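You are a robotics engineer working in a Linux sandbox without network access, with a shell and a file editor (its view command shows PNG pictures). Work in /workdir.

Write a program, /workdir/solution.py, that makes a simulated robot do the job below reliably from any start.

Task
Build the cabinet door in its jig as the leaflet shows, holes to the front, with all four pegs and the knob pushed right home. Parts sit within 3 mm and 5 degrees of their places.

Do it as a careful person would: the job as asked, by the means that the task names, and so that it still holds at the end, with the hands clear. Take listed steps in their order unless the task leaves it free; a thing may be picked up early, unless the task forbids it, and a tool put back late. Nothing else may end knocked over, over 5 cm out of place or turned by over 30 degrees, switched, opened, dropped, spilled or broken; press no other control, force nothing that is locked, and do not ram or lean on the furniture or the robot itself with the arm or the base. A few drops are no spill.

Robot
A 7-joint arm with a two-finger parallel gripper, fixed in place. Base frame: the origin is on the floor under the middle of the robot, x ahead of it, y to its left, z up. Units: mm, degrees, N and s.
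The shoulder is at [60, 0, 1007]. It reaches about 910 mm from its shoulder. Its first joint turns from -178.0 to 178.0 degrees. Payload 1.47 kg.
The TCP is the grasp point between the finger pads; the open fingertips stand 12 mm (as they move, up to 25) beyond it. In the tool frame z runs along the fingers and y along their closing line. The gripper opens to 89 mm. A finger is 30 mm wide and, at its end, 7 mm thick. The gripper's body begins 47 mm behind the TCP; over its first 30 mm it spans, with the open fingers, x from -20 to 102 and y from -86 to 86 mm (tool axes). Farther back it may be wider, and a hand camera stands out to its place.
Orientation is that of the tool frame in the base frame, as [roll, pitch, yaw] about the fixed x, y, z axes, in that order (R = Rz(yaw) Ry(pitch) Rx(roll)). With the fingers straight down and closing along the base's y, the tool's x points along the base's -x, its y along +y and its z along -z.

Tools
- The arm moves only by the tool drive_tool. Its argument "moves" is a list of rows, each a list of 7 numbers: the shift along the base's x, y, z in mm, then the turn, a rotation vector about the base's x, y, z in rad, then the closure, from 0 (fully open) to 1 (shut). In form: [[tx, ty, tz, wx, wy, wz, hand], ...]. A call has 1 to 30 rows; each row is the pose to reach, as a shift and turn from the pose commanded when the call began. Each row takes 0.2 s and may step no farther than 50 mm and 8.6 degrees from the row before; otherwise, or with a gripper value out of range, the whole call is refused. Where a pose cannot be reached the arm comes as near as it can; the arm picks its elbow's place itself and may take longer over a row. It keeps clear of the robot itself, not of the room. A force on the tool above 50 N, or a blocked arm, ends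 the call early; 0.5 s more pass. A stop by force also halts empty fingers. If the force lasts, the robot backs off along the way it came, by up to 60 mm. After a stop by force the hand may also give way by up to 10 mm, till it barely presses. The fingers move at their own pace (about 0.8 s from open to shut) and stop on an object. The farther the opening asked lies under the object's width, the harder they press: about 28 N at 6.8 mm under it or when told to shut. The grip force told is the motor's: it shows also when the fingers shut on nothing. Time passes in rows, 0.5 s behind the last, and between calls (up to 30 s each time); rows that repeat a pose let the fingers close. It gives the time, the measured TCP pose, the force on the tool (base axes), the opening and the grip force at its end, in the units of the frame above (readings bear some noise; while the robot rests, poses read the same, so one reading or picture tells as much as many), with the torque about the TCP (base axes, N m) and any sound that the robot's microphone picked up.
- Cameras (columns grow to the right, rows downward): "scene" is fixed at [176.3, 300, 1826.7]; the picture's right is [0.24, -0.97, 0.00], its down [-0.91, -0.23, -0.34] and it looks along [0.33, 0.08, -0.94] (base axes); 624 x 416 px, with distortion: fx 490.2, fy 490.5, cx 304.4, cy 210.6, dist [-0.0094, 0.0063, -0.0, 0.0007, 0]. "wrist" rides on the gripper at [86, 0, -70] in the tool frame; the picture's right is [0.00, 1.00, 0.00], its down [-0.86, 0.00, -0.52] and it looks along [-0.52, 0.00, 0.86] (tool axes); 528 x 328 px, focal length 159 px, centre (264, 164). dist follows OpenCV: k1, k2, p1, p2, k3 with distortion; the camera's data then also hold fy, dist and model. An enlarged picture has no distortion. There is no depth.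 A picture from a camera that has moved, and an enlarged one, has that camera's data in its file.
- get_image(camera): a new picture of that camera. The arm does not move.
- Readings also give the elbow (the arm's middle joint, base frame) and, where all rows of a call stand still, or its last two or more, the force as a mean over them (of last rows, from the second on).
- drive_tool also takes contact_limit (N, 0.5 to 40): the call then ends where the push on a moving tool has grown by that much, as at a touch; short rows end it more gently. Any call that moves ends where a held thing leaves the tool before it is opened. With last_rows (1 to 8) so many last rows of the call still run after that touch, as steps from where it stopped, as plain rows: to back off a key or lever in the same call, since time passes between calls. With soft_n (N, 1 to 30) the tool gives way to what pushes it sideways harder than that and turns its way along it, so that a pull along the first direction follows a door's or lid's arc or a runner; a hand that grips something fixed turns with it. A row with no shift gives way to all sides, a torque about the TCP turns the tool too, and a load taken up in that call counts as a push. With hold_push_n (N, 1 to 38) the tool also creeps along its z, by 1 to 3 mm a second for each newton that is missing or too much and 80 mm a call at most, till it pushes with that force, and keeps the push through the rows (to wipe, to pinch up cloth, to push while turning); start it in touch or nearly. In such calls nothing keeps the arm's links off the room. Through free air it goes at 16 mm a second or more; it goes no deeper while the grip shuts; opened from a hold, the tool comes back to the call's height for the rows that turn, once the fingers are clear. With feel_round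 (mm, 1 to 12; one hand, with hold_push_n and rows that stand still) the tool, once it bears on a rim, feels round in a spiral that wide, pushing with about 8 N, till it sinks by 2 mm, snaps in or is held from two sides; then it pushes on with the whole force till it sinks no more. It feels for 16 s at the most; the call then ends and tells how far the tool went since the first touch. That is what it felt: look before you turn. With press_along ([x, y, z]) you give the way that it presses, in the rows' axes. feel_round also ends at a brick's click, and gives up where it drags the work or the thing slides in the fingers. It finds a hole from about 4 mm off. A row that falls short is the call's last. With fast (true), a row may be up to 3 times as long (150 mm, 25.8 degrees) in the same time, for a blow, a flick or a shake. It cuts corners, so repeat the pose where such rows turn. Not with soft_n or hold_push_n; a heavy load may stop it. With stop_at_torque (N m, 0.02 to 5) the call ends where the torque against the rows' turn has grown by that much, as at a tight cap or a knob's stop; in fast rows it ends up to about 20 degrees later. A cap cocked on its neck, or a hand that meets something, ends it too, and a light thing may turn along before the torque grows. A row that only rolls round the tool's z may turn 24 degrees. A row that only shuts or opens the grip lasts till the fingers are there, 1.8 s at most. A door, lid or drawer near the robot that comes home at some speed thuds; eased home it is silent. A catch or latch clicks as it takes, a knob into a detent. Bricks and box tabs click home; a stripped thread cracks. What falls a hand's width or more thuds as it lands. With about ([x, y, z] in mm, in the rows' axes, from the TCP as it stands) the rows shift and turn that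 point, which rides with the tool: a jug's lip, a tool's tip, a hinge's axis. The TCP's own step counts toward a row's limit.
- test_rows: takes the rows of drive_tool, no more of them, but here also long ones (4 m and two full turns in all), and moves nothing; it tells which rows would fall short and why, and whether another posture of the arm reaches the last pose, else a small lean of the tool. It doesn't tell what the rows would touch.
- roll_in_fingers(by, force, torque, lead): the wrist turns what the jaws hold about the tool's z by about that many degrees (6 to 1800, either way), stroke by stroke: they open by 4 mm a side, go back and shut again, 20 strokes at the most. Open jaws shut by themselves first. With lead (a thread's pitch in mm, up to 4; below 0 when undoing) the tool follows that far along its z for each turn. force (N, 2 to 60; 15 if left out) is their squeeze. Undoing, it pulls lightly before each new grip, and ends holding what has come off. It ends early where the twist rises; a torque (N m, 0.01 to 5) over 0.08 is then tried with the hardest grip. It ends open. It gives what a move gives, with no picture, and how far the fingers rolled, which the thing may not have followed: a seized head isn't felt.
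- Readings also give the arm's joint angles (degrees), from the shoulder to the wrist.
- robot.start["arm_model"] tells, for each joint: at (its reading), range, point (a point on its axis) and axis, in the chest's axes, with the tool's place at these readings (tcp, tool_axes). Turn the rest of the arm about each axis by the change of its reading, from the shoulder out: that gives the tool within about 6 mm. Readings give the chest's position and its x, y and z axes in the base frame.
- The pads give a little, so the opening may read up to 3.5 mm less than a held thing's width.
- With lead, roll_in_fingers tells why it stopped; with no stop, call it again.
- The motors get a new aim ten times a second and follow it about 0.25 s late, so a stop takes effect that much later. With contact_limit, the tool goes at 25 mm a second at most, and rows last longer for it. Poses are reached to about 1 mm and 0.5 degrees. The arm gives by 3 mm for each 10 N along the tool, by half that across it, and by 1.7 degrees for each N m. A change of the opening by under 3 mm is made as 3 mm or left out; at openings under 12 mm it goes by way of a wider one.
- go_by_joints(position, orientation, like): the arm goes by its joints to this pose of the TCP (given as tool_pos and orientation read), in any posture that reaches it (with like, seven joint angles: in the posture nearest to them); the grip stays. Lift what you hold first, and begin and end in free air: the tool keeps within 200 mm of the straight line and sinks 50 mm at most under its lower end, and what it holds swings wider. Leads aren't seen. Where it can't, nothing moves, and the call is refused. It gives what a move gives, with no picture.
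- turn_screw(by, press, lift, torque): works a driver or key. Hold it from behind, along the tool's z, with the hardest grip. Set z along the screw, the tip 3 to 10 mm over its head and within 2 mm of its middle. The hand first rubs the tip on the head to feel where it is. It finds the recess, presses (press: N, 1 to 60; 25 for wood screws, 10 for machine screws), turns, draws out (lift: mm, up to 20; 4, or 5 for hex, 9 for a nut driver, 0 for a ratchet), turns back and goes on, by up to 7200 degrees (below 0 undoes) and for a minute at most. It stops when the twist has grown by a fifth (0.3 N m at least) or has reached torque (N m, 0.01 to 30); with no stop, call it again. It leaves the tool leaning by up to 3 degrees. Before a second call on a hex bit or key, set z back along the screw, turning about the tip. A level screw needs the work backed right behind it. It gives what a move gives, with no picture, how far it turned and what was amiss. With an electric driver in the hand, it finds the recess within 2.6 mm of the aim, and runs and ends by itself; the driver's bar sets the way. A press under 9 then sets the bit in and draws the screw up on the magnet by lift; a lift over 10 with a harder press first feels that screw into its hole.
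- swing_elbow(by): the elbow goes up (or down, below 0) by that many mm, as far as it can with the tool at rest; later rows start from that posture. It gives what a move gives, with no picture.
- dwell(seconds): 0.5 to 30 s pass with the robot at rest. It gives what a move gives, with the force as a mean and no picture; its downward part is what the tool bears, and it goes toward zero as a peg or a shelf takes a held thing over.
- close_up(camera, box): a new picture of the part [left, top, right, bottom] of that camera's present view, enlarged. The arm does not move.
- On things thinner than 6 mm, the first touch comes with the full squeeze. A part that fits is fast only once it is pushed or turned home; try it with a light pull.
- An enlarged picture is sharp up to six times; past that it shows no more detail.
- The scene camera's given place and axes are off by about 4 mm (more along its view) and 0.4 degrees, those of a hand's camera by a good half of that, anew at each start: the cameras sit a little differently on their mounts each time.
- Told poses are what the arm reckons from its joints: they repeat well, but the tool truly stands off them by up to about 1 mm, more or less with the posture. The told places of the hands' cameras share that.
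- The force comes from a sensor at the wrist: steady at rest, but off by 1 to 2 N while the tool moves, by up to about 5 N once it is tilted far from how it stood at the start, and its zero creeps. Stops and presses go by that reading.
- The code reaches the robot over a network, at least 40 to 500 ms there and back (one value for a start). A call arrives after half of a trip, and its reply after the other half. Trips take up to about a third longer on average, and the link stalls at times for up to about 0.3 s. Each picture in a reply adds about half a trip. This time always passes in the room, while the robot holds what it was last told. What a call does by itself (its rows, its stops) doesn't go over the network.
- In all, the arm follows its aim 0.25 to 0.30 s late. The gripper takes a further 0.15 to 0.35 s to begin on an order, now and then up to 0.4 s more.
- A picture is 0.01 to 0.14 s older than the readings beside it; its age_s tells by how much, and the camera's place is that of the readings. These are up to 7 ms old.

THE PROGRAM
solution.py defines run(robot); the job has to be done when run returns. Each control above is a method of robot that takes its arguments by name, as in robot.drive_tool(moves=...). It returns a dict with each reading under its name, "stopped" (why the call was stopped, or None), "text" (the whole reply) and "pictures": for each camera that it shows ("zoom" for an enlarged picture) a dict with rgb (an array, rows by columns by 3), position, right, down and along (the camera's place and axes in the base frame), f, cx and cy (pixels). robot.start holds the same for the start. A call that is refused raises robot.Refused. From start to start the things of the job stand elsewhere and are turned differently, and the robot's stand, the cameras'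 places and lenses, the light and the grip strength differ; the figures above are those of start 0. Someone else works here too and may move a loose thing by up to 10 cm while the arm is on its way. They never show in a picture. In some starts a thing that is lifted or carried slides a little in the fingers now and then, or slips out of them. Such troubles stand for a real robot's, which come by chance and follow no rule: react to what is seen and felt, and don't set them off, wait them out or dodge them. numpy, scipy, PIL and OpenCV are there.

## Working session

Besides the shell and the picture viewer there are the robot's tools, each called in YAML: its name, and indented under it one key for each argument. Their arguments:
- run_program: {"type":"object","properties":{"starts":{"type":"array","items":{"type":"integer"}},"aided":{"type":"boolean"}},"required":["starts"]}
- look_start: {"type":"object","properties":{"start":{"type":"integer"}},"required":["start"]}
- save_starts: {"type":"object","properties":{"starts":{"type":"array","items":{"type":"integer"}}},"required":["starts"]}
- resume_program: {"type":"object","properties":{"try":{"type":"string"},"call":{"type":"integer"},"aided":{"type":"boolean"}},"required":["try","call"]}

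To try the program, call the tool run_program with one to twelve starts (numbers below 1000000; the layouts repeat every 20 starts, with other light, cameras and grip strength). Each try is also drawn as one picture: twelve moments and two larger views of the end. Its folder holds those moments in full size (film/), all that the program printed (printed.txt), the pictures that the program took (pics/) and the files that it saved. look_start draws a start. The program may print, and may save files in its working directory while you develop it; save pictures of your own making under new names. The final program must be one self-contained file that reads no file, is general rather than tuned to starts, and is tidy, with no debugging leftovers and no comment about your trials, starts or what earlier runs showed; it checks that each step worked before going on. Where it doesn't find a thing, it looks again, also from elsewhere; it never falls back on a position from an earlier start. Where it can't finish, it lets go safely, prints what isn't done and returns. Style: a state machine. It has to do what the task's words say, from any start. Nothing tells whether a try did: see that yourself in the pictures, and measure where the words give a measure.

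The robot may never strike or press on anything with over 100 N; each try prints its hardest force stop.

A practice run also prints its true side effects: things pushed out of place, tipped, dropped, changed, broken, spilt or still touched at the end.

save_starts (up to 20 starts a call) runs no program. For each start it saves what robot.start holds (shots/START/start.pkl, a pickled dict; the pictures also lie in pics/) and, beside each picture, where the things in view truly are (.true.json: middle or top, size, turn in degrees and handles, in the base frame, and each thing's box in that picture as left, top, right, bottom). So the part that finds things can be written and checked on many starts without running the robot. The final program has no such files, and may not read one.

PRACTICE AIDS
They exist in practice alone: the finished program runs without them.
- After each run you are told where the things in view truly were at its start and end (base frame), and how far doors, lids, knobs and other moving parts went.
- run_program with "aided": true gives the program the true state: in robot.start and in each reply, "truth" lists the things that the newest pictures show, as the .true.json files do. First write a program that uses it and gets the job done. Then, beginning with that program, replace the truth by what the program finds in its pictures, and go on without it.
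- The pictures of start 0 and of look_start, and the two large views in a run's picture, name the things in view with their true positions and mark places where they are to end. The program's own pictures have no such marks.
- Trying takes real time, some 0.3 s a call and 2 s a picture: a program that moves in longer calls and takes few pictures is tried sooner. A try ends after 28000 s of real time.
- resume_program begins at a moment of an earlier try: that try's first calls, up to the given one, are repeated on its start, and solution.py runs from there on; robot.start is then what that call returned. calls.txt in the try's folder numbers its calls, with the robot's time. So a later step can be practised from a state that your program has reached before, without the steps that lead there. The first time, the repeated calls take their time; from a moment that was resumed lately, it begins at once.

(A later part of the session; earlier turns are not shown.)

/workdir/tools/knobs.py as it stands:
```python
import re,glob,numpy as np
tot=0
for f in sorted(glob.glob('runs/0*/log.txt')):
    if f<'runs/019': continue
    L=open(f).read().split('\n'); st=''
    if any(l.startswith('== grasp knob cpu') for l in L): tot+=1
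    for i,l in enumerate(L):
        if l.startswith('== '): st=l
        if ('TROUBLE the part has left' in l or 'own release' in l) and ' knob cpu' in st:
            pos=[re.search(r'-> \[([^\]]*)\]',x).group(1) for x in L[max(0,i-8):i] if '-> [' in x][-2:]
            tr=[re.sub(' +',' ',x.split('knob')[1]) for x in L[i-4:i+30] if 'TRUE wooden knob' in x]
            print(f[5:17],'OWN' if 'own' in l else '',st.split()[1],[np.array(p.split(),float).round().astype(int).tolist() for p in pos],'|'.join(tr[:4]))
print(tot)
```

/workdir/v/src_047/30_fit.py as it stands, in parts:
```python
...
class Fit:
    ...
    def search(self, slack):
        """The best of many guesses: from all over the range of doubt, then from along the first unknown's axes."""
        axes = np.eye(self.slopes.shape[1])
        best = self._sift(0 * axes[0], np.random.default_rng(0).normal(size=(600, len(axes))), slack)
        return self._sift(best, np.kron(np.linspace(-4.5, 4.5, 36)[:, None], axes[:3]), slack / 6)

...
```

run_program:
  starts: [304,141,117,116,398,414,403,408]
  aided: true

```text
start 304: the program ran to its end; ended at 680 s after 439 calls; force stops 0; side effects: none; picture: runs/049_start304/film.png
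truly, at the start (base frame, mm): hinge stile middle [505.0, 274.0, 762.0], turned -40.0 degrees; knob stile middle [440.0, 229.0, 762.0], turned -44.0 degrees; end rail middle [283.0, 417.0, 829.0], turned -45.0 degrees; middle rail middle [339.0, 474.0, 829.0], turned -45.0 degrees; end rail middle [396.0, 530.0, 829.0], turned 135.0 degrees; door panel middle [707.0, 127.0, 808.0], turned -45.0 degrees; door panel middle [757.0, 177.0, 808.0], turned -45.0 degrees; square peg middle [604.0, 103.0, 766.0], turned -47.0 degrees; square peg middle [634.0, 72.0, 766.0], turned -46.0 degrees; square peg middle [659.0, 43.0, 766.0], turned -48.0 degrees; square peg middle [681.0, 12.0, 766.0], turned -44.0 degrees; wooden knob middle [720.0, -20.0, 772.0], turned -45.0 degrees
truly, at the end (base frame, mm): hinge stile middle [555.0, 343.0, 802.0], turned -45.0 degrees; knob stile middle [556.0, 342.0, 957.0], turned -45.0 degrees; end rail middle [465.0, 433.0, 880.0], turned -45.0 degrees; middle rail middle [555.0, 342.0, 880.0], turned -45.0 degrees; end rail middle [646.0, 252.0, 880.0], turned 135.0 degrees; door panel middle [510.0, 387.0, 879.0], turned -45.0 degrees; door panel middle [600.0, 297.0, 879.0], turned -45.0 degrees; square peg middle [639.0, 245.0, 950.0], turned -45.0 degrees; square peg middle [638.0, 245.0, 810.0], turned -45.0 degrees; square peg middle [458.0, 425.0, 950.0], turned -45.0 degrees; square peg middle [457.0, 425.0, 810.0], turned -45.0 degrees; wooden knob middle [592.0, 280.0, 961.0], turned 135.0 degrees
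carry: the part has left the fingers
The door is built.

start 141: the program ran to its end; ended at 714 s after 436 calls; force stops 0; side effects: none; picture: runs/049_start141/film.png
truly, at the start (base frame, mm): hinge stile middle [439.0, 243.0, 762.0], turned -46.0 degrees; knob stile middle [407.0, 179.0, 762.0], turned -46.0 degrees; end rail middle [247.0, 382.0, 829.0], turned -45.0 degrees; middle rail middle [304.0, 438.0, 829.0], turned -45.0 degrees; end rail middle [361.0, 495.0, 829.0], turned 135.0 degrees; door panel middle [672.0, 92.0, 808.0], turned -45.0 degrees; door panel middle [721.0, 141.0, 808.0], turned -45.0 degrees; square peg middle [561.0, 69.0, 766.0], turned -40.0 degrees; square peg middle [590.0, 39.0, 766.0], turned -45.0 degrees; square peg middle [619.0, 11.0, 766.0], turned -45.0 degrees; square peg middle [647.0, -18.0, 766.0], turned -45.0 degrees; wooden knob middle [738.0, -82.0, 760.0], turned -42.0 degrees
truly, at the end (base frame, mm): hinge stile middle [520.0, 307.0, 802.0], turned -45.0 degrees; knob stile middle [519.0, 307.0, 957.0], turned -45.0 degrees; end rail middle [429.0, 397.0, 880.0], turned -45.0 degrees; middle rail middle [519.0, 307.0, 880.0], turned -45.0 degrees; end rail middle [610.0, 217.0, 880.0], turned 135.0 degrees; door panel middle [474.0, 352.0, 879.0], turned -45.0 degrees; door panel middle [565.0, 262.0, 879.0], turned -45.0 degrees; square peg middle [422.0, 389.0, 950.0], turned -44.0 degrees; square peg middle [422.0, 390.0, 810.0], turned 135.0 degrees; square peg middle [602.0, 210.0, 950.0], turned -45.0 degrees; square peg middle [603.0, 209.0, 810.0], turned -45.0 degrees; wooden knob middle [556.0, 245.0, 961.0], turned -45.0 degrees
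The door is built.

start 117: the program ran to its end; ended at 899 s after 512 calls; force stops 0; side effects: none; picture: runs/049_start117/film.png
truly, at the start (base frame, mm): hinge stile middle [412.0, 447.0, 762.0], turned -50.0 degrees; knob stile middle [387.0, 373.0, 762.0], turned -52.0 degrees; end rail middle [212.0, 559.0, 829.0], turned -45.0 degrees; middle rail middle [269.0, 615.0, 829.0], turned -45.0 degrees; end rail middle [325.0, 672.0, 829.0], turned 135.0 degrees; door panel middle [636.0, 269.0, 808.0], turned -45.0 degrees; door panel middle [686.0, 318.0, 808.0], turned -45.0 degrees; square peg middle [530.0, 240.0, 766.0], turned -54.0 degrees; square peg middle [555.0, 216.0, 766.0], turned -45.0 degrees; square peg middle [583.0, 187.0, 766.0], turned -45.0 degrees; square peg middle [610.0, 160.0, 766.0], turned -60.0 degrees; wooden knob middle [660.0, 82.0, 751.0], turned -2.0 degrees
truly, at the end (base frame, mm): hinge stile middle [484.0, 484.0, 802.0], turned -45.0 degrees; knob stile middle [483.0, 485.0, 957.0], turned -45.0 degrees; end rail middle [393.0, 575.0, 880.0], turned -45.0 degrees; middle rail middle [483.0, 484.0, 880.0], turned -45.0 degrees; end rail middle [574.0, 394.0, 880.0], turned 135.0 degrees; door panel middle [438.0, 530.0, 879.0], turned 135.0 degrees; door panel middle [529.0, 439.0, 879.0], turned -45.0 degrees; square peg middle [567.0, 386.0, 810.0], turned -45.0 degrees; square peg middle [386.0, 567.0, 810.0], turned 135.0 degrees; square peg middle [566.0, 387.0, 950.0], turned 135.0 degrees; square peg middle [385.0, 567.0, 950.0], turned -45.0 degrees; wooden knob middle [520.0, 422.0, 961.0], turned -45.0 degrees
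carry: the part has left the fingers
The door is built.

start 116: the program ran to its end; ended at 1046 s after 551 calls; force stops 0; side effects: none; picture: runs/049_start116/film.png
truly, at the start (base frame, mm): hinge stile middle [414.0, 409.0, 762.0], turned -48.0 degrees; knob stile middle [339.0, 367.0, 762.0], turned -47.0 degrees; end rail middle [212.0, 559.0, 829.0], turned -45.0 degrees; middle rail middle [269.0, 615.0, 829.0], turned -45.0 degrees; end rail middle [325.0, 672.0, 829.0], turned 135.0 degrees; door panel middle [636.0, 269.0, 808.0], turned -45.0 degrees; door panel middle [686.0, 318.0, 808.0], turned -45.0 degrees; square peg middle [519.0, 246.0, 766.0], turned -48.0 degrees; square peg middle [543.0, 225.0, 766.0], turned -46.0 degrees; square peg middle [576.0, 194.0, 766.0], turned -41.0 degrees; square peg middle [612.0, 159.0, 766.0], turned -45.0 degrees; wooden knob middle [683.0, 85.0, 751.0], turned -176.0 degrees
truly, at the end (base frame, mm): hinge stile middle [484.0, 484.0, 802.0], turned -45.0 degrees; knob stile middle [484.0, 484.0, 957.0], turned -45.0 degrees; end rail middle [394.0, 574.0, 880.0], turned -45.0 degrees; middle rail middle [484.0, 484.0, 880.0], turned -45.0 degrees; end rail middle [574.0, 394.0, 880.0], turned 135.0 degrees; door panel middle [438.0, 530.0, 879.0], turned 135.0 degrees; door panel middle [529.0, 439.0, 879.0], turned -45.0 degrees; square peg middle [386.0, 567.0, 950.0], turned 135.0 degrees; square peg middle [567.0, 387.0, 950.0], turned 135.0 degrees; square peg middle [386.0, 567.0, 810.0], turned -45.0 degrees; square peg middle [567.0, 386.0, 810.0], turned -45.0 degrees; wooden knob middle [520.0, 422.0, 961.0], turned -45.0 degrees
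carry: the part has left the fingers
carry: the part has left the fingers
grasp: the part has left the fingers
The door is built.

start 398: the program ran to its end; ended at 653 s after 409 calls; force stops 0; side effects: none; picture: runs/049_start398/film.png
truly, at the start (base frame, mm): hinge stile middle [369.0, 409.0, 762.0], turned -54.0 degrees; knob stile middle [342.0, 302.0, 762.0], turned -50.0 degrees; end rail middle [177.0, 523.0, 829.0], turned -45.0 degrees; middle rail middle [233.0, 580.0, 829.0], turned -45.0 degrees; end rail middle [290.0, 636.0, 829.0], turned 135.0 degrees; door panel middle [601.0, 233.0, 808.0], turned -45.0 degrees; door panel middle [650.0, 283.0, 808.0], turned -45.0 degrees; square peg middle [491.0, 209.0, 766.0], turned -45.0 degrees; square peg middle [524.0, 177.0, 766.0], turned -41.0 degrees; square peg middle [557.0, 139.0, 766.0], turned -48.0 degrees; square peg middle [576.0, 124.0, 766.0], turned -45.0 degrees; wooden knob middle [671.0, 35.0, 751.0], turned -91.0 degrees
truly, at the end (base frame, mm): hinge stile middle [448.0, 449.0, 802.0], turned -45.0 degrees; knob stile middle [448.0, 450.0, 957.0], turned -45.0 degrees; end rail middle [358.0, 540.0, 880.0], turned -45.0 degrees; middle rail middle [448.0, 449.0, 880.0], turned -45.0 degrees; end rail middle [538.0, 359.0, 880.0], turned 135.0 degrees; door panel middle [403.0, 494.0, 879.0], turned -45.0 degrees; door panel middle [494.0, 404.0, 879.0], turned -45.0 degrees; square peg middle [531.0, 352.0, 810.0], turned -45.0 degrees; square peg middle [350.0, 532.0, 810.0], turned 135.0 degrees; square peg middle [350.0, 532.0, 950.0], turned -45.0 degrees; square peg middle [531.0, 352.0, 950.0], turned -45.0 degrees; wooden knob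 middle [484.0, 387.0, 961.0], turned 135.0 degrees
The door is built.

start 414: the program ran to its end; ended at 979 s after 517 calls; force stops 0; side effects: none; picture: runs/049_start414/film.png
truly, at the start (base frame, mm): hinge stile middle [522.0, 332.0, 762.0], turned -40.0 degrees; knob stile middle [491.0, 266.0, 762.0], turned -42.0 degrees; end rail middle [318.0, 453.0, 829.0], turned -45.0 degrees; middle rail middle [375.0, 509.0, 829.0], turned -45.0 degrees; end rail middle [431.0, 566.0, 829.0], turned 135.0 degrees; door panel middle [742.0, 163.0, 808.0], turned -45.0 degrees; door panel middle [792.0, 212.0, 808.0], turned -45.0 degrees; square peg middle [633.0, 138.0, 766.0], turned -45.0 degrees; square peg middle [649.0, 116.0, 766.0], turned -45.0 degrees; square peg middle [689.0, 81.0, 766.0], turned -45.0 degrees; square peg middle [708.0, 61.0, 766.0], turned -45.0 degrees; wooden knob middle [788.0, -9.0, 751.0], turned 180.0 degrees
truly, at the end (base frame, mm): hinge stile middle [590.0, 378.0, 802.0], turned -45.0 degrees; knob stile middle [591.0, 378.0, 957.0], turned -45.0 degrees; end rail middle [500.0, 468.0, 880.0], turned -45.0 degrees; middle rail middle [590.0, 378.0, 880.0], turned -45.0 degrees; end rail middle [681.0, 287.0, 880.0], turned 135.0 degrees; door panel middle [545.0, 423.0, 879.0], turned -45.0 degrees; door panel middle [635.0, 333.0, 879.0], turned -45.0 degrees; square peg middle [673.0, 280.0, 810.0], turned -45.0 degrees; square peg middle [492.0, 461.0, 810.0], turned -45.0 degrees; square peg middle [674.0, 280.0, 950.0], turned -45.0 degrees; square peg middle [493.0, 461.0, 950.0], turned -45.0 degrees; wooden knob middle [628.0, 315.0, 961.0], turned -45.0 degrees
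carry: the knob is not seen in the fingers
carry: the knob is not seen in the fingers
carry: the knob is not seen in the fingers
The door is built.

start 403: the program ran to its end; ended at 786 s after 420 calls; force stops 0; side effects: none; picture: runs/049_start403/film.png
truly, at the start (base frame, mm): hinge stile middle [433.0, 281.0, 762.0], turned -42.0 degrees; knob stile middle [371.0, 244.0, 762.0], turned -45.0 degrees; end rail middle [212.0, 417.0, 829.0], turned -45.0 degrees; middle rail middle [269.0, 474.0, 829.0], turned -45.0 degrees; end rail middle [325.0, 530.0, 829.0], turned 135.0 degrees; door panel middle [636.0, 127.0, 808.0], turned -45.0 degrees; door panel middle [686.0, 177.0, 808.0], turned -45.0 degrees; square peg middle [526.0, 104.0, 766.0], turned -39.0 degrees; square peg middle [566.0, 61.0, 766.0], turned -46.0 degrees; square peg middle [583.0, 46.0, 766.0], turned -45.0 degrees; square peg middle [612.0, 18.0, 766.0], turned -45.0 degrees; wooden knob middle [649.0, -20.0, 772.0], turned -45.0 degrees
truly, at the end (base frame, mm): hinge stile middle [484.0, 343.0, 802.0], turned -45.0 degrees; knob stile middle [484.0, 343.0, 957.0], turned -45.0 degrees; end rail middle [394.0, 433.0, 880.0], turned -45.0 degrees; middle rail middle [484.0, 343.0, 880.0], turned -45.0 degrees; end rail middle [574.0, 253.0, 880.0], turned 135.0 degrees; door panel middle [438.0, 389.0, 879.0], turned -45.0 degrees; door panel middle [529.0, 298.0, 879.0], turned -45.0 degrees; square peg middle [567.0, 245.0, 810.0], turned -45.0 degrees; square peg middle [386.0, 426.0, 950.0], turned -44.0 degrees; square peg middle [567.0, 246.0, 950.0], turned -45.0 degrees; square peg middle [386.0, 426.0, 810.0], turned 135.0 degrees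; wooden knob middle [521.0, 281.0, 961.0], turned 135.0 degrees
The door is built.

start 408: the program ran to its end; ended at 687 s after 407 calls; force stops 0; side effects: none; picture: runs/049_start408/film.png
truly, at the start (base frame, mm): hinge stile middle [381.0, 312.0, 762.0], turned -53.0 degrees; knob stile middle [320.0, 278.0, 762.0], turned -42.0 degrees; end rail middle [177.0, 453.0, 829.0], turned -45.0 degrees; middle rail middle [233.0, 509.0, 829.0], turned -45.0 degrees; end rail middle [290.0, 566.0, 829.0], turned 135.0 degrees; door panel middle [601.0, 163.0, 808.0], turned -45.0 degrees; door panel middle [651.0, 212.0, 808.0], turned -45.0 degrees; square peg middle [489.0, 145.0, 766.0], turned -46.0 degrees; square peg middle [508.0, 123.0, 766.0], turned -49.0 degrees; square peg middle [541.0, 91.0, 766.0], turned -41.0 degrees; square peg middle [576.0, 53.0, 766.0], turned -45.0 degrees; wooden knob middle [614.0, 16.0, 772.0], turned -45.0 degrees
truly, at the end (base frame, mm): hinge stile middle [448.0, 378.0, 802.0], turned -45.0 degrees; knob stile middle [448.0, 379.0, 957.0], turned -45.0 degrees; end rail middle [358.0, 469.0, 880.0], turned -45.0 degrees; middle rail middle [448.0, 379.0, 880.0], turned -45.0 degrees; end rail middle [539.0, 288.0, 880.0], turned 135.0 degrees; door panel middle [403.0, 424.0, 879.0], turned -45.0 degrees; door panel middle [493.0, 333.0, 879.0], turned -45.0 degrees; square peg middle [531.0, 281.0, 950.0], turned -45.0 degrees; square peg middle [350.0, 462.0, 950.0], turned -45.0 degrees; square peg middle [351.0, 461.0, 810.0], turned 135.0 degrees; square peg middle [531.0, 281.0, 810.0], turned -45.0 degrees; wooden knob middle [485.0, 317.0, 961.0], turned -45.0 degrees
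The door is built.
```

```bash
cd /workdir; python3 tools/knobs.py | grep ^049 | cut -c1-230; n=$(grep -n "== approach knob cpu" runs/049_start414/log.txt | head -1 | cut -d: -f1); sed -n "$n,\$p" runs/049_start414/log.txt | grep -v "^   #\|TRUE"| sed 's/  */ /g' | cut -c1-150 | head -50
```

```text
== approach knob cpu 107 
 M049 confirm True 65/ 66 KNOB at [ 413.4 -133.5 11. ] d [-0. 1. 0.1] [ 2. -1.4 1.1] err [-0.8 0.5 0. ]
 M050 confirm True 52/ 54 0/ 28 0/ 15 0/ 18 51/ 54 KNOB at [ 413.7 -133.8 10.9] d [ 0.3 -0.3 -0.1] [-0.2 0. 0. ] err [-0.5 0.2 -0.1]
== grasp knob cpu 111 grip w28 c40 gap 38 [ 0.45 -0.18 -0.87] perch
== carry knob cpu 111 
 M051 sight 0.59 KNOB at [ 99.9 -109.8 39.2] d [-0.1 -0.4 0.2] [-0. -0.3 -0. ] err [-0.4 0.4 0.2] host [-0.1 0.8 0.2 0.6 0. 0. ] proud 28.9
== fit knob cpu 114 
 M052 sight 0.58 KNOB at [ 100.2 -109.2 17.8] d [0.1 0.5 0.6] [ 0. -0.2 0.1] err [-0.1 -0.3 -0.2] host [-0.1 0.9 0.2 0.7 0. 0. ] proud 7.7
== release knob cpu 114 
== approach knob cpu 114 
 M053 confirm True 53/ 55 54/ 54 54/ 54 0/ 0/ KNOB at [ 99.9 -111. 11.6] d [-0.1 -1.8 0.7] [ 1.2 -0.1 3.1] err [-0.3 0.7 0.6]
== grasp knob cpu 115 grip w28 c4 gap 44 [ 0. 0.02 -1. ] HOME
== carry knob cpu 115 
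 M054 sight 0.21 KNOB at [ 70.2 -92.5 217.4] d [ 0.1 -5.4 -4.6] [-8. 0. -0.1] ERR [-0.3 3.6 20.4] host [ 0.1 -0.8 0.6 -0.1 0. -0. ] proud 74.0
!! TROUBLE the knob is not seen in the fingers
== recover knob cpu 117 
== carry knob cpu 117 
 M055 sight 0.20 KNOB at [ 108.5 -110. 44. ] d [8.6 0.2 3. ] [-0. -2.4 0. ] ERR [-8.7 0.3 23. ] host [0. 0.5 0.2 0.3 0. 0. ] proud 33.2
!! TROUBLE the knob is not seen in the fingers
== recover knob cpu 118 
== carry knob cpu 118 
 M056 sight 0.09 KNOB at [ 100. -124.8 41.1] d [-0.2 0. 0.2] [ 0. -0. -0.] ERR [-16.5 0.3 20.1] host [-0.1 0.5 0.1 0.4 0. -0. ] proud 30.7
!! TROUBLE the knob is not seen in the fingers
== recover knob cpu 118 
== let_go knob cpu 118 
== look_around knob cpu 118 
 M057 stock 1 mounts [array([-0.9, 1.8, -0.6, 0.2, -0.1, -0. ]), array([-1.6, -4.4, 1.6, -0.5, 0.2, -0.1])] 
 found KNOB 0.45 [ 116. -110. 21. -89. 2. -2.] err [-0.8 0.1 -0.3]
== approach knob cpu 130 
 M058 confirm True 64/ 64/ 63/ 37/ 64/ KNOB at [ 116.3 -110.4 20.7] d [-0.1 -0.3 -0. ] [-1.1 0.1 -2.1] err [-0.9 -0.2 -0.3]
== grasp knob cpu 134 grip w28 c8 gap 44 [ 0.07 0.86 -0.5 ] HOME
== carry knob cpu 134 
 M059 sight 0.47 KNOB at [ 69.1 -87.1 222. ] d [-0.1 0. -0. ] [0. 0. 0.] err [ 0.1 0.6 -0. ] host [-0. -1.1 0.2 -0.1 0. 0.1] proud 68.7
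== fit knob cpu 136 
 M060 sight 0.47 KNOB at [ 69.8 -37.5 222.7] d [ 0. -0.2 -0. ] [0. 0. 0.] err [-0.7 0.6 -0.3] host [ 0.2 -1. 0.2 -0.1 0. 0.1] proud 18.9
== release knob cpu 136 
== check knob cpu 136 
 M061 sight 0.62 KNOB at [ 70.5 -18.3 221. ] d [ 0.1 0.2 -1.2] [ 0. 0. -0.] err [-1.4 0. 0. ] host [ 0.5 0.6 -0.2 0.1 -0. -0. ] proud 0.3
== inspect knob cpu 136 
```

```bash
cd /workdir && n=$(grep -n "M053 confirm" runs/049_start414/log.txt | head -1 | cut -d: -f1); sed -n "$n,+20p" runs/049_start414/log.txt | sed 's/  */ /g' | cut -c1-150; grep -h "ERR" runs/0[2-4]*/log.txt | grep "sight.* KNOB at" | sed 's/  */ /g' | cut -c1-140 | head -20; grep -h "sight.* KNOB at" runs/0[2-4]*/log.txt | python3 -c "
import sys,re,numpy as np
for l in sys.stdin:
    m=re.search(r'd \[([^\]]*)\] \[([^\]]*)\]',l); d=np.array(m.group(1).split(),float); r=np.array(m.group(2).split(),float)
    if np.linalg.norm(d)>3 and 'ERR' not in l: print(re.sub(' +',' ',l)[:120])
"
```

```text
 M053 confirm True 53/ 55 54/ 54 54/ 54 0/ 0/ KNOB at [ 99.9 -111. 11.6] d [-0.1 -1.8 0.7] [ 1.2 -0.1 3.1] err [-0.3 0.7 0.6]
== grasp knob cpu 115 grip w28 c4 gap 44 [ 0. 0.02 -1. ] HOME
 #428 t810 drive n1 [-0.1 -4.2 0.6] r3 -> [ 85.7 -113.3 87.7] F [ 0 -1 0] gap 43.5 sq0 
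 #429 t814 drive n3 [ 0.1 1.3 -60. ] r0 {'contact_limit': 8.0} -> [ 86.5 -112.4 27.3] F [-1 -1 0] gap 43.5 sq0 
 #430 t815 drive n1 [0. 0. 0.] r0 -> [ 86.5 -112.5 27.2] F [ 0 -1 0] gap 27.5 sq28 
 #431 t818 drive n2 [ 0. -0. 35.] r0 {'contact_limit': 38.0} -> [ 86.8 -112.5 62.3] F [ 0 -1 0] gap 27.5 sq28 
 TRUE wooden knob [ 100.2 -111.7 46. ] y36 t73
== carry knob cpu 115 
 #432 t821 drive n6 [ 0. 0. 125.] r0 -> [ 86.4 -112.1 187.6] F [ 0 -1 -1] gap 27.5 sq28 
 TRUE wooden knob [ 100.2 -111.7 171. ] y36 t73
 #433 t824 drive n14 [ 0.6 12.9 36.2] r95 -> [ 87.3 -99.5 223. ] F [ 0 -1 0] gap 27.5 sq28 
 TRUE wooden knob [ 84.7 -113.1 207. ] y-41 t74
 #434 t828 drive n13 [ 0.5 12.2 34.5] r89 -> [ 87.3 -87.1 258.5] F [ 0 -2 -1] gap 27.5 sq28 
 TRUE wooden knob [ 79.7 -86.9 222. ] y-170 t17
 #435 t829 drive n2 [ 0. 0. -25.1] r0 -> [ 87.8 -86.8 233.3] F [ 0 -2 0] gap 27.5 sq28 
 TRUE wooden knob [ 79.7 -86.9 197. ] y-170 t17
 #436 t833 drive n13 [-17.6 -17.7 -0.1] r90 -> [ 70.2 -104.7 233. ] F [ 0 -2 0] gap 27.5 sq28 
 TRUE wooden knob [ 71.2 -96.9 197. ] y99 t17
 TRUE wooden knob [ 70.5 -96.1 197. ] y100 t17
 M054 sight 0.21 KNOB at [ 70.2 -92.5 217.4] d [ 0.1 -5.4 -4.6] [-8. 0. -0.1] ERR [-0.3 3.6 20.4] host [ 0.1 -0.8 0.6 -0.1 0. -0. ] proud 74.0
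!! TROUBLE the knob is not seen in the fingers
 M054 sight 0.21 KNOB at [ 70.2 -92.5 217.4] d [ 0.1 -5.4 -4.6] [-8. 0. -0.1] ERR [-0.3 3.6 20.4] host [ 0.1 -0.8 0.6 -0.1 0. -0. ] proud 74
 M055 sight 0.20 KNOB at [ 108.5 -110. 44. ] d [8.6 0.2 3. ] [-0. -2.4 0. ] ERR [-8.7 0.3 23. ] host [0. 0.5 0.2 0.3 0. 0. ] proud 33.2
 M056 sight 0.09 KNOB at [ 100. -124.8 41.1] d [-0.2 0. 0.2] [ 0. -0. -0.] ERR [-16.5 0.3 20.1] host [-0.1 0.5 0.1 0.4 0. -0. ] proud 30.7
 M048 sight 0.53 KNOB at [ 0.4 -106.9 38.2] d [0.1 3.1 0.4] [ 0.2 -0. 0. ] err [ 0.4 -0.2 0.2] host [ 0. 0.3 0.7 0.1 -0.
 M055 sight 0.27 KNOB at [ 70.3 -87.5 216.1] d [-0.2 -0. -6.4] [-6.6 0. -0. ] err [-0.4 2.2 -0.9] host [-1.1 -0.9 0.3 0.
 M056 sight 0.32 KNOB at [ 99.5 -115.4 32.1] d [-0.4 -5.2 -6.2] [ 0.9 -0. 0. ] err [-0.2 1.9 -0.9] host [-0.3 0.4 -0. 0.
 M057 sight 0.39 KNOB at [ 99.9 -132.5 33.2] d [-0.4 -7.1 -4.8] [ 0.4 -0. 0. ] err [0.3 0.3 0.2] host [-0.2 0.5 -0.3 0.5
 M048 sight 0.54 KNOB at [ 69.1 -85.6 217.5] d [-0.2 1.2 -4.1] [-2.7 0. 0.2] err [-0.2 -0.2 -0.5] host [-1.4 -1.2 0. -0.
 M062 sight 0.53 KNOB at [ 97.6 -116.8 56. ] d [-0.1 0.5 3.8] [ 4.6 -0. -0.1] err [-0.9 0.3 -0. ] host [-0.2 0.4 -0.3 0.
```

View /workdir/runs/049_start414/m054.jpg

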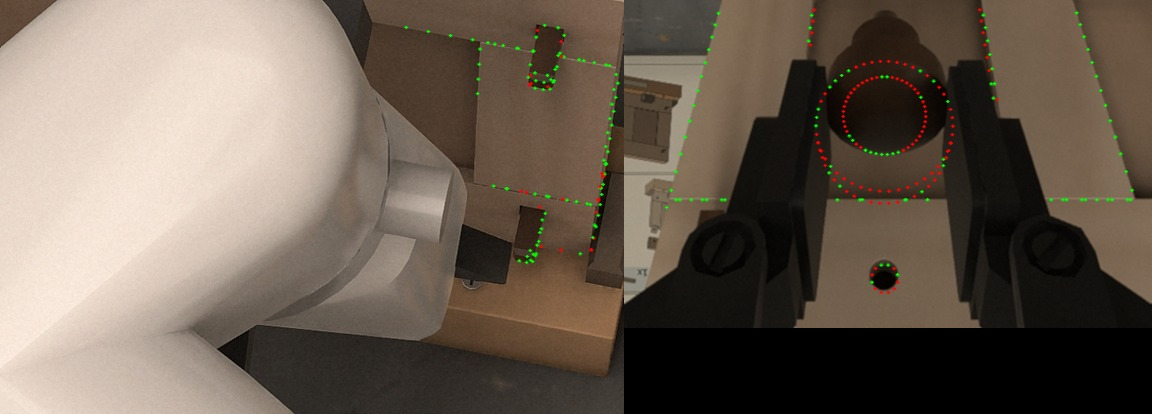

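```bash
cd /workdir && cat tools/heldall.sh tools/hp.sh; ls tools | tr '\n' ' '; ls data | head -20 | tr '\n' ' '; cat tools/held.py; cat src/32_spot.py | sed -n '1,170p'
```

```text
#!/bin/sh
export OMP_NUM_THREADS=1
for k in "$@"; do
 python3 tools/held.py $k 0 > /tmp/h0.txt 2>&1 & python3 tools/held.py $k ${S:-15} > /tmp/h1.txt 2>&1; wait
 echo "== $k"; tail -n ${N:-6} /tmp/h0.txt; echo "-- slid"; tail -n ${N:-6} /tmp/h1.txt
done
export OMP_NUM_THREADS=1
(python3 tools/heldp.py 0 > /tmp/h0.txt 2>&1;  python3 tools/heldp.py 30 2 > /tmp/h3.txt 2>&1) & (python3 tools/heldp.py 12 > /tmp/h1.txt 2>&1; python3 tools/heldp.py 30 1 > /tmp/h2.txt 2>&1); wait
for i in 0 1 2 3; do tail -n ${N:-1} /tmp/h$i.txt; done
data.py drops.py ed.py fake.py fakeall.sh fallen.py fcases.py fixt.py flat.py grab.py grab_tour.py held.py heldall.sh heldp.py hosts.py hp.sh joints.py knob.py knobs.py kpath.py landings.py lev.py lg.sh limbs.py ln.sh looks.py mem.py mksights.py mont.py monte.py monte.sh moved.py mshow.sh msome.sh one_sight.py panelreach.py pegs.py pushes.py replay.py shapefit.py slides.py smoke.py snap.py st.sh stock.py stock1.py stockall.sh tangle.py test_find.py test_sight.py test_survey.py tri.py verdict.py why.py fcases.pkl first_026_start100.pkl first_026_start101.pkl first_026_start103.pkl first_026_start114.pkl first_026_start116.pkl first_026_start117.pkl first_027_start123.pkl first_027_start129.pkl first_027_start132.pkl first_027_start138.pkl first_028_start140.pkl first_028_start141.pkl first_028_start144.pkl first_028_start145.pkl first_028_start146.pkl first_028_start147.pkl first_028_start148.pkl first_028_start150.pkl first_028_start151.pkl # evaluate sight_held on stored situations: held.py SHAPE [slide] [half]
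exec(open('/workdir/tools/data.py').read())
import types
def cases(name,first_only=True):
    for f in sorted(glob.glob('/workdir/data/held_*.pkl')):
        last=None
        for d in pickle.load(open(f,'rb')):
            new=last is None or last['step']!=d['step'] or np.abs(last['grip']-d['grip']).max()>1e-6; last=d
            if d['part'][0]==name and (new or not first_only) and d['truth']: yield d
TN={'HINGE_STILE':'hinge stile','KNOB_STILE':'knob stile','END_RAIL':'end rail','MIDDLE_RAIL':'middle rail','PANEL':'door panel','PEG':'square peg','KNOB':'wooden knob'}
STEPS=leaflet()
def setup(d,slide=None):
    b=Builder.__new__(Builder); G=globals(); T=lambda e:Thing(G[e[0]],e[1].copy())
    b.steps=[replace(s) for s in STEPS]; fx=[T(e) for e in d['fixtures']]; b.bench=Bench(fx[0],b.steps); b.bench.fixtures={t.shape:t for t in fx}
    for s,e in zip(b.steps,d['door']): s.part=T(e)
    part=T(d['part']); b.bench.loose=[part]+[T(e) for e in d['loose']]; b.step=b.steps[d['step']]
    n,nom,*rest=d['berth']; host=Thing(G[n],nom) if n else joined(b.bench.door,nom)
    b.plan=Plan(part,part.pose,Grip(d['grip'],d['gap']),berth=Berth(host,*rest))
    b.arm=types.SimpleNamespace(held=part,pose=d['pose'],in_hand=d['in_hand'] if slide is None else slide@d['in_hand'],gap=d['gap']); part.pose=b.arm.pose@b.arm.in_hand
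    mounts={n:Mount(n=='scene') for n in d['mounts']}
    for n,(p,g) in d['mounts'].items(): mounts[n].pose,mounts[n].grey=p,g
    pics=iter(d['pics']); b.views=[]
    def look(cam,*a):
        c,p=next(pics); assert c==cam; b.views.append(View(p,mounts[c],hand_at(d['pose'],d['gap']))); return b.views[-1]
    b.eyes=types.SimpleNamespace(mounts=mounts,look=look)
    return b,part
def err(d,part,J):
    return min([(part.place-t['centre'])@J[:3,:3] for t in d['truth'] if t['name']==TN[d['part'][0]]] or [np.full(3,np.nan)],key=np.linalg.norm)
if __name__=='__main__':
    E=[]; size=float(sys.argv[2])
    for n,d in enumerate(cases(sys.argv[1])):
        if len(sys.argv)>3 and n%2!=int(sys.argv[3]): continue
        rng=np.random.default_rng(n); s=None
        if size:
            up=d['pose'][2,:3]*[1,0,1]; s=shift(*(up*rng.uniform(.3,1)*size+rng.normal(size=3)*[1,0,1]*size/6))@shift(z=15)@turn(Y,rng.normal()*4)@shift(z=-15)
        b,part=setup(d,s); J=b.bench.jig.pose; e0=err(d,part,J)
        try: b.sight_held()
        except Trouble as t: print(t)
        e=err(d,part,J); E.append(e)
        if abs(e[0])>2 or abs(e[2])>3.5: print(d['run'],d['k'],'before',e0.round(1),'after',e.round(1),'tilt %.0f'%np.degrees(np.arcsin(d['pose'][2,0])),'cam',apply(inv(d['in_hand']),[86,0,-70]).round())
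    E=np.abs(E); print(len(E),'mean',np.nanmean(E,axis=0).round(2),'x>2:',(E[:,0]>2).sum(),'x>4:',(E[:,0]>4).sum())
# ---------------------------------------------------------------------------
# Searching: where a shape lies, by a swarm of guesses that climb to what the views show
# ---------------------------------------------------------------------------

BEARINGS = 12
LEEWAYS = (4, 2, 1)     # pixels by which an edge may be missed, from the first guesses to the last
CHANCE = np.random.default_rng(0)


def patch(pose, x, y):
    """A level area on which things may lie."""
    return Thing(Shape([box(x, y, [-300, 0])]), pose)


def resting(shape, pose):
    """The pose raised or lowered till the shape lies on the plane z = 0."""
    return shift(z=-apply(pose, shape.corners)[:, 2].min()) @ pose


def on_bench(pose):
    """The level pose on the bench's top that is nearest to a pose."""
    return shift(*pose[:2, 3], BENCH_TOP) @ turn(Z, heading(pose[:3, 0]))


def nudges(shifts, turns):
    poses = np.tile(np.eye(4), (len(turns), 1, 1))
    poses[:, :3, 3], poses[:, :3, :3] = shifts, Rotation.from_rotvec(turns, degrees=True).as_matrix()
    return poses


@functools.lru_cache(maxsize=36)
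def edge_maps(view, leeway):
    """For each of some bearings: how clear, in percent, an edge of that bearing runs within `leeway` pixels."""
    slopes = np.stack(np.gradient(view.image, axis=(1, 0)), axis=-1)
    xx, xy, yy = (cv2.GaussianBlur(np.sum(slopes[..., a] * slopes[..., b], axis=2), (0, 0), 0.8)
                  for a, b in ((0, 0), (0, 1), (1, 1)))
    contrast = np.sqrt(np.hypot(xx - yy, 2 * xy)) / view.grain
    clear = np.clip(np.log(contrast / 2.5 + 1e-6) / 1.5, 0, 1) * (contrast >= 1.1 * cv2.blur(contrast, (5, 5)))
    twice = np.arctan2(-2 * xy, yy - xx)
    disc = cv2.getStructuringElement(cv2.MORPH_ELLIPSE, (2 * leeway + 1,) * 2)
    maps = [clear * np.cos(twice - 2 * np.pi * k / BEARINGS).clip(0) ** 4 for k in range(BEARINGS)]
    return np.uint8([100 * cv2.GaussianBlur(cv2.dilate(one, disc), (0, 0), 0.9 * leeway) + 0.5 for one in maps])


class Evidence:
    """A view, made ready to be asked about many points at once."""

    def __init__(self, view, wood, things):
        self.view, self.likeness = view, view.likeness(wood)
        cells = np.stack(np.meshgrid(*(np.arange(1.5, size + 2, 3) for size in view.size)), axis=-1)
        rays = np.dstack([(cells - view.centre) / view.focal, np.ones(cells.shape[:2])]).reshape(-1, 3)
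        ends = apply(view.pose, 2000 * rays)
        depths = 2000 * np.min([thing.entry(view.pose[:3, 3], ends) for thing in [*things, view.hand]], axis=0)
        depths = np.kron(depths.reshape(cells.shape[:2]), np.ones((3, 3)))
        self.depths = np.pad(depths[3:view.size[1] - 3, 3:view.size[0] - 3], 3) * (1 - view.veil)

    def locate(self, points):
        """The cells of points (x, y, z first, in the camera's axes), and whether no known thing hides them."""
        depths = np.maximum(points[2], 1)
        cells = tuple((points[k] / depths * self.view.focal[k] + self.view.centre[k])
                      .clip(0, self.view.size[k] - 1).astype(int) for k in (1, 0))
        return cells, depths < self.depths[cells]


class Swarm:
    """Looks for a shape in some views, among known things."""

    def __init__(self, views, shape, things):
        self.views, self.shape, self.things = views, shape, things
        self.evidence = [Evidence(view, shape.wood, things) for view in views]
        odds = np.cumsum(shape.lengths ** 0.6 * np.minimum(1, 8 * shape.lengths / shape.radius) * shape.crease)
        edge = np.searchsorted(odds, np.linspace(0.005, 0.995, 80) * odds[-1])
        self.marks, self.ways = spread_along(shape.edges, np.bincount(edge, minlength=len(odds)))
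        self.sides = shape.sides[edge]
        inner = (self.marks - 2.5 * unit(self.sides.sum(axis=1)))[self.sides.any(axis=(1, 2))]
        self.inner = np.vstack([inner[::2], inner[1::6] / 2])

    def colour(self, poses, points):
        """For each pose: how well the points suit the wood, and the share of them that is in sight."""
        like = seen = 0
        for evidence in self.evidence:
            cells, shown = evidence.locate(self._local(evidence, poses, points, 1))
            like, seen = like + evidence.likeness[cells] * shown, seen + shown
        unseen = 0.02 * len(points) * (len(self.views) - 0.9)
        return np.array([(like.sum(axis=1) / (seen.sum(axis=1) + unseen)) ** 2, np.mean(seen > 0, axis=1)])

    def outline(self, poses, leeway):
        """For each pose: the share of the shape's edges that are found."""
        found = seen = 0
        for evidence in self.evidence:
            eyes = np.einsum('nij,ni->nj', poses[:, :3, :3], evidence.view.pose[:3, 3] - poses[:, :3, 3])
            facing = [eyes @ side.T >= np.sum(side * self.marks, axis=1) for side in self.sides.transpose(1, 0, 2)]
            points, ways = (self._local(evidence, poses, *some) for some in ((self.marks, 1), (self.ways, 0)))
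            cells, shown = evidence.locate(points * (1 - 3 / np.maximum(points[2], 5)))
            shown &= facing[0] | facing[1]
            runs = ways[:2] * points[2] - points[:2] * ways[2]
            bearings = np.round(np.arctan2(runs[1], runs[0]) * BEARINGS / np.pi).astype(int) % BEARINGS
            found += np.sum(edge_maps(evidence.view, leeway)[(bearings, *cells)] * shown, axis=1, dtype=float)
            seen += shown.sum(axis=1)
        return found / 100 / (seen + 3 * len(self.evidence))

    @staticmethod
    def _local(evidence, poses, points, weight):
        relative = np.float32(inv(evidence.view.pose) @ poses)[:, :3].transpose(1, 0, 2)
        return relative @ np.float32(np.column_stack([points, np.full(len(points), weight)]).T)

    def rate(self, poses, leeway):
        return self.colour(poses, self.inner).prod(axis=0) * (0.05 * leeway + self.outline(poses, leeway))

    def scatter(self, rests, area, height=0.0):
        """Guesses on an area in these rests; with a height, also guesses above it and in any attitude."""
        count = 30000
        rests = np.array([resting(self.shape, rest) for rest in rests])
        which = CHANCE.integers(len(rests), size=10 * count)
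        places = CHANCE.uniform(area.shape.low, area.shape.high, (len(which), 3))
        places[:, 2] = rests[which, 2, 3] + CHANCE.exponential(height, len(which)) * (CHANCE.random(len(which)) < 0.7)
        places = apply(area.pose, places)
        odds = np.concatenate([self.colour(nudges(some, 0 * some), np.zeros((1, 3)))[0] ** 3 + 1e-9
                               for some in np.array_split(places, 10)])
        chosen = CHANCE.choice(len(places), count, p=odds / odds.sum())
        tumbles = CHANCE.normal(size=(count, 3)) * CHANCE.choice([0, 20, 90], (count, 1)) * bool(height)
        yaws = nudges(-rests[which[chosen], :3, 3], np.outer(CHANCE.uniform(0, 360, count), Z))
        return nudges(places[chosen], tumbles) @ yaws @ rests[which[chosen]]

    def _distinct(self, poses, scores, count, distance):
        """The best poses that put the shape's corners so far apart."""
        moments = np.einsum('nij,j,nkj->nik', poses[:, :3, :3], self.shape.high - self.shape.low, poses[:, :3, :3])
        middle = (self.shape.corners.mean(axis=0) + self.inner.mean(axis=0)) / 2
        traits = np.hstack([poses[:, :3, 3] + poses[:, :3, :3] @ middle, moments.reshape(-1, 9) / 3])
        kept, order = [], np.argsort(-scores)
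        while len(order) and len(kept) < count:
            kept.append(order[0])
            order = order[np.linalg.norm(traits[order] - traits[order[0]], axis=1) > distance]
        return poses[kept]

    def climb(self, poses, free, normal=Z):
        """The best poses near these guesses, the best first; unless `free`, they move only in a plane."""
        odds = np.concatenate([self.colour(some, self.inner).prod(axis=0) for some in np.array_split(poses, 10)])
        poses = poses[np.argsort(-odds)[:3000]]
        scores = self.rate(poses, LEEWAYS[0])
        for leeway, count in zip(LEEWAYS, (80, 36, 16)):
            stride = leeway * np.sqrt(self.shape.radius) / 7
            poses = self._distinct(poses, scores, count, 3 + 1.5 * stride)
            for _ in range(14):
                steps = stride * CHANCE.normal(size=(len(poses), 12, 6)) * CHANCE.random((len(poses), 12, 6)) ** 2
                steps[:, 0] = 0
                steps[..., 3:] /= self.shape.levers
                steps = np.einsum('nij,nksj->nksi', poses[:, :3, :3], steps.reshape(len(poses), 12, 2, 3))
                bound = steps[:, 8 * free:]
                bound[:] = bound * [[1], [0]] - bound @ np.outer(normal, normal)
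                brood = np.repeat(poses, 12, axis=0)
                moves = nudges(*steps.reshape(-1, 2, 3).transpose(1, 0, 2))
                brood[:, :3, :3], brood[:, :3, 3] = moves[:, :3, :3] @ brood[:, :3, :3], (brood + moves)[:, :3, 3]
                scores = self.rate(brood, leeway).reshape(-1, 12)
                poses, scores = brood[12 * np.arange(len(poses)) + scores.argmax(axis=1)], scores.max(axis=1)
        return list(self._distinct(poses, scores, 10, 5))

    def examine(self, pose, level, play=2.5):
        """Measure the shape near a pose, at which it may be known to lie level; return (rating, thing)."""
        thing = Thing(self.shape, pose)
        unsure = doubt(2, 2 / self.shape.levers)
        if level:
            unsure = doubt([play, play, 0.7], np.array([50, 50, 200]) / self.shape.radius, inv(turned_like(pose)))
        support = measure(self.views, [thing], self.things, {thing: unsure}, 5).support
        overlap = thing.clearance(self.things, 0)
        sunk = min(Thing(self.shape, shift(z=-drop) @ thing.pose).clearance(self.things, 0) for drop in (6, 12))
        borne = overlap > -3 and sunk < overlap - 0.5
        return borne * support * self.colour(thing.pose[None], self.inner)[0, 0], thing
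```

```bash
cd /workdir && cat tools/grab.py | cut -c1-220; ls data/held_* | wc -l; export OMP_NUM_THREADS=1; S=8 sh tools/heldall.sh KNOB
```

```text
# replay runs with their own program; store each sight_held situation -> data/held_RUN.pkl
import pickle,glob,sys,os,numpy as np
from PIL import Image
src=open('/workdir/tools/data.py').read(); exec(src[src.index('def record'):])
os.makedirs('/workdir/data',exist_ok=True)
for run in sys.argv[1:]:
    code=open(f'/workdir/runs/{run}/solution.py').read(); code=code[:code.index('def run(robot)')]
    g={}; exec(compile(code,'s','exec'),g); N={id(v):k for k,v in g.items() if isinstance(v,g['Shape'])}
    r=Replay(run); b=g['Builder'](r); out=[]; B=g['Builder']; f=B.sight_held
    T=lambda ts:[(N[id(t.shape)],t.pose.copy()) for t in ts]
    def sh(self,*a,**k):
        part=self.arm.held; be=self.plan.berth; k0=r.k; e=self.eyes
        d=dict(run=run,k=k0,args=a,part=T([part])[0],pose=self.arm.pose,in_hand=self.arm.in_hand,gap=self.arm.gap,grip=self.plan.grip.pose,step=self.steps.index(self.step),
            berth=(N.get(id(be.host.shape)),be.nominal,be.seat,be.way,be.mouth,be.lead,be.final),door=T(self.bench.door),fixtures=T(self.bench.fixtures.values()),loose=T([t for t in self.bench.loose if t is not part]),
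            mounts={n:(m.pose,m.grey) for n,m in e.mounts.items()})
        try: return f(self,*a,**k)
        finally:
            c=r.calls[k0:r.k]; d['pics']=[(x[1]['camera'],x[2]['pictures']['zoom']) for x in c]; d['truth']=[t for x in c for t in x[2].get('truth') or []]; d['result']=part.pose; out.append(d)
    B.sight_held=sh
    try: b.run()
    except (EndOfRecord,AssertionError) as e: print('stopped',repr(e))
    pickle.dump(out,open(f'/workdir/data/held_{run}.pkl','wb')); print(run,len(out),flush=True)
29
== KNOB
33 mean [0.5  0.48 0.4 ] x>2: 0 x>4: 0
-- slid
the knob is not seen in the fingers
027_start117 486 before [0.2 4.6 9.4] after [0.2 4.6 9.4] tilt -12 cam [  -0. -130.   29.]
027_start123 427 before [-1.1  0.8  8.1] after [-1.1 -2.7  8.7] tilt -30 cam [   0. -129.   27.]
the knob is not seen in the fingers
028_start140 392 before [ 0.5 -2.  11.1] after [ 0.5 -2.  11.1] tilt -30 cam [   0. -129.   27.]
33 mean [0.47 1.23 1.35] x>2: 0 x>4: 0
```

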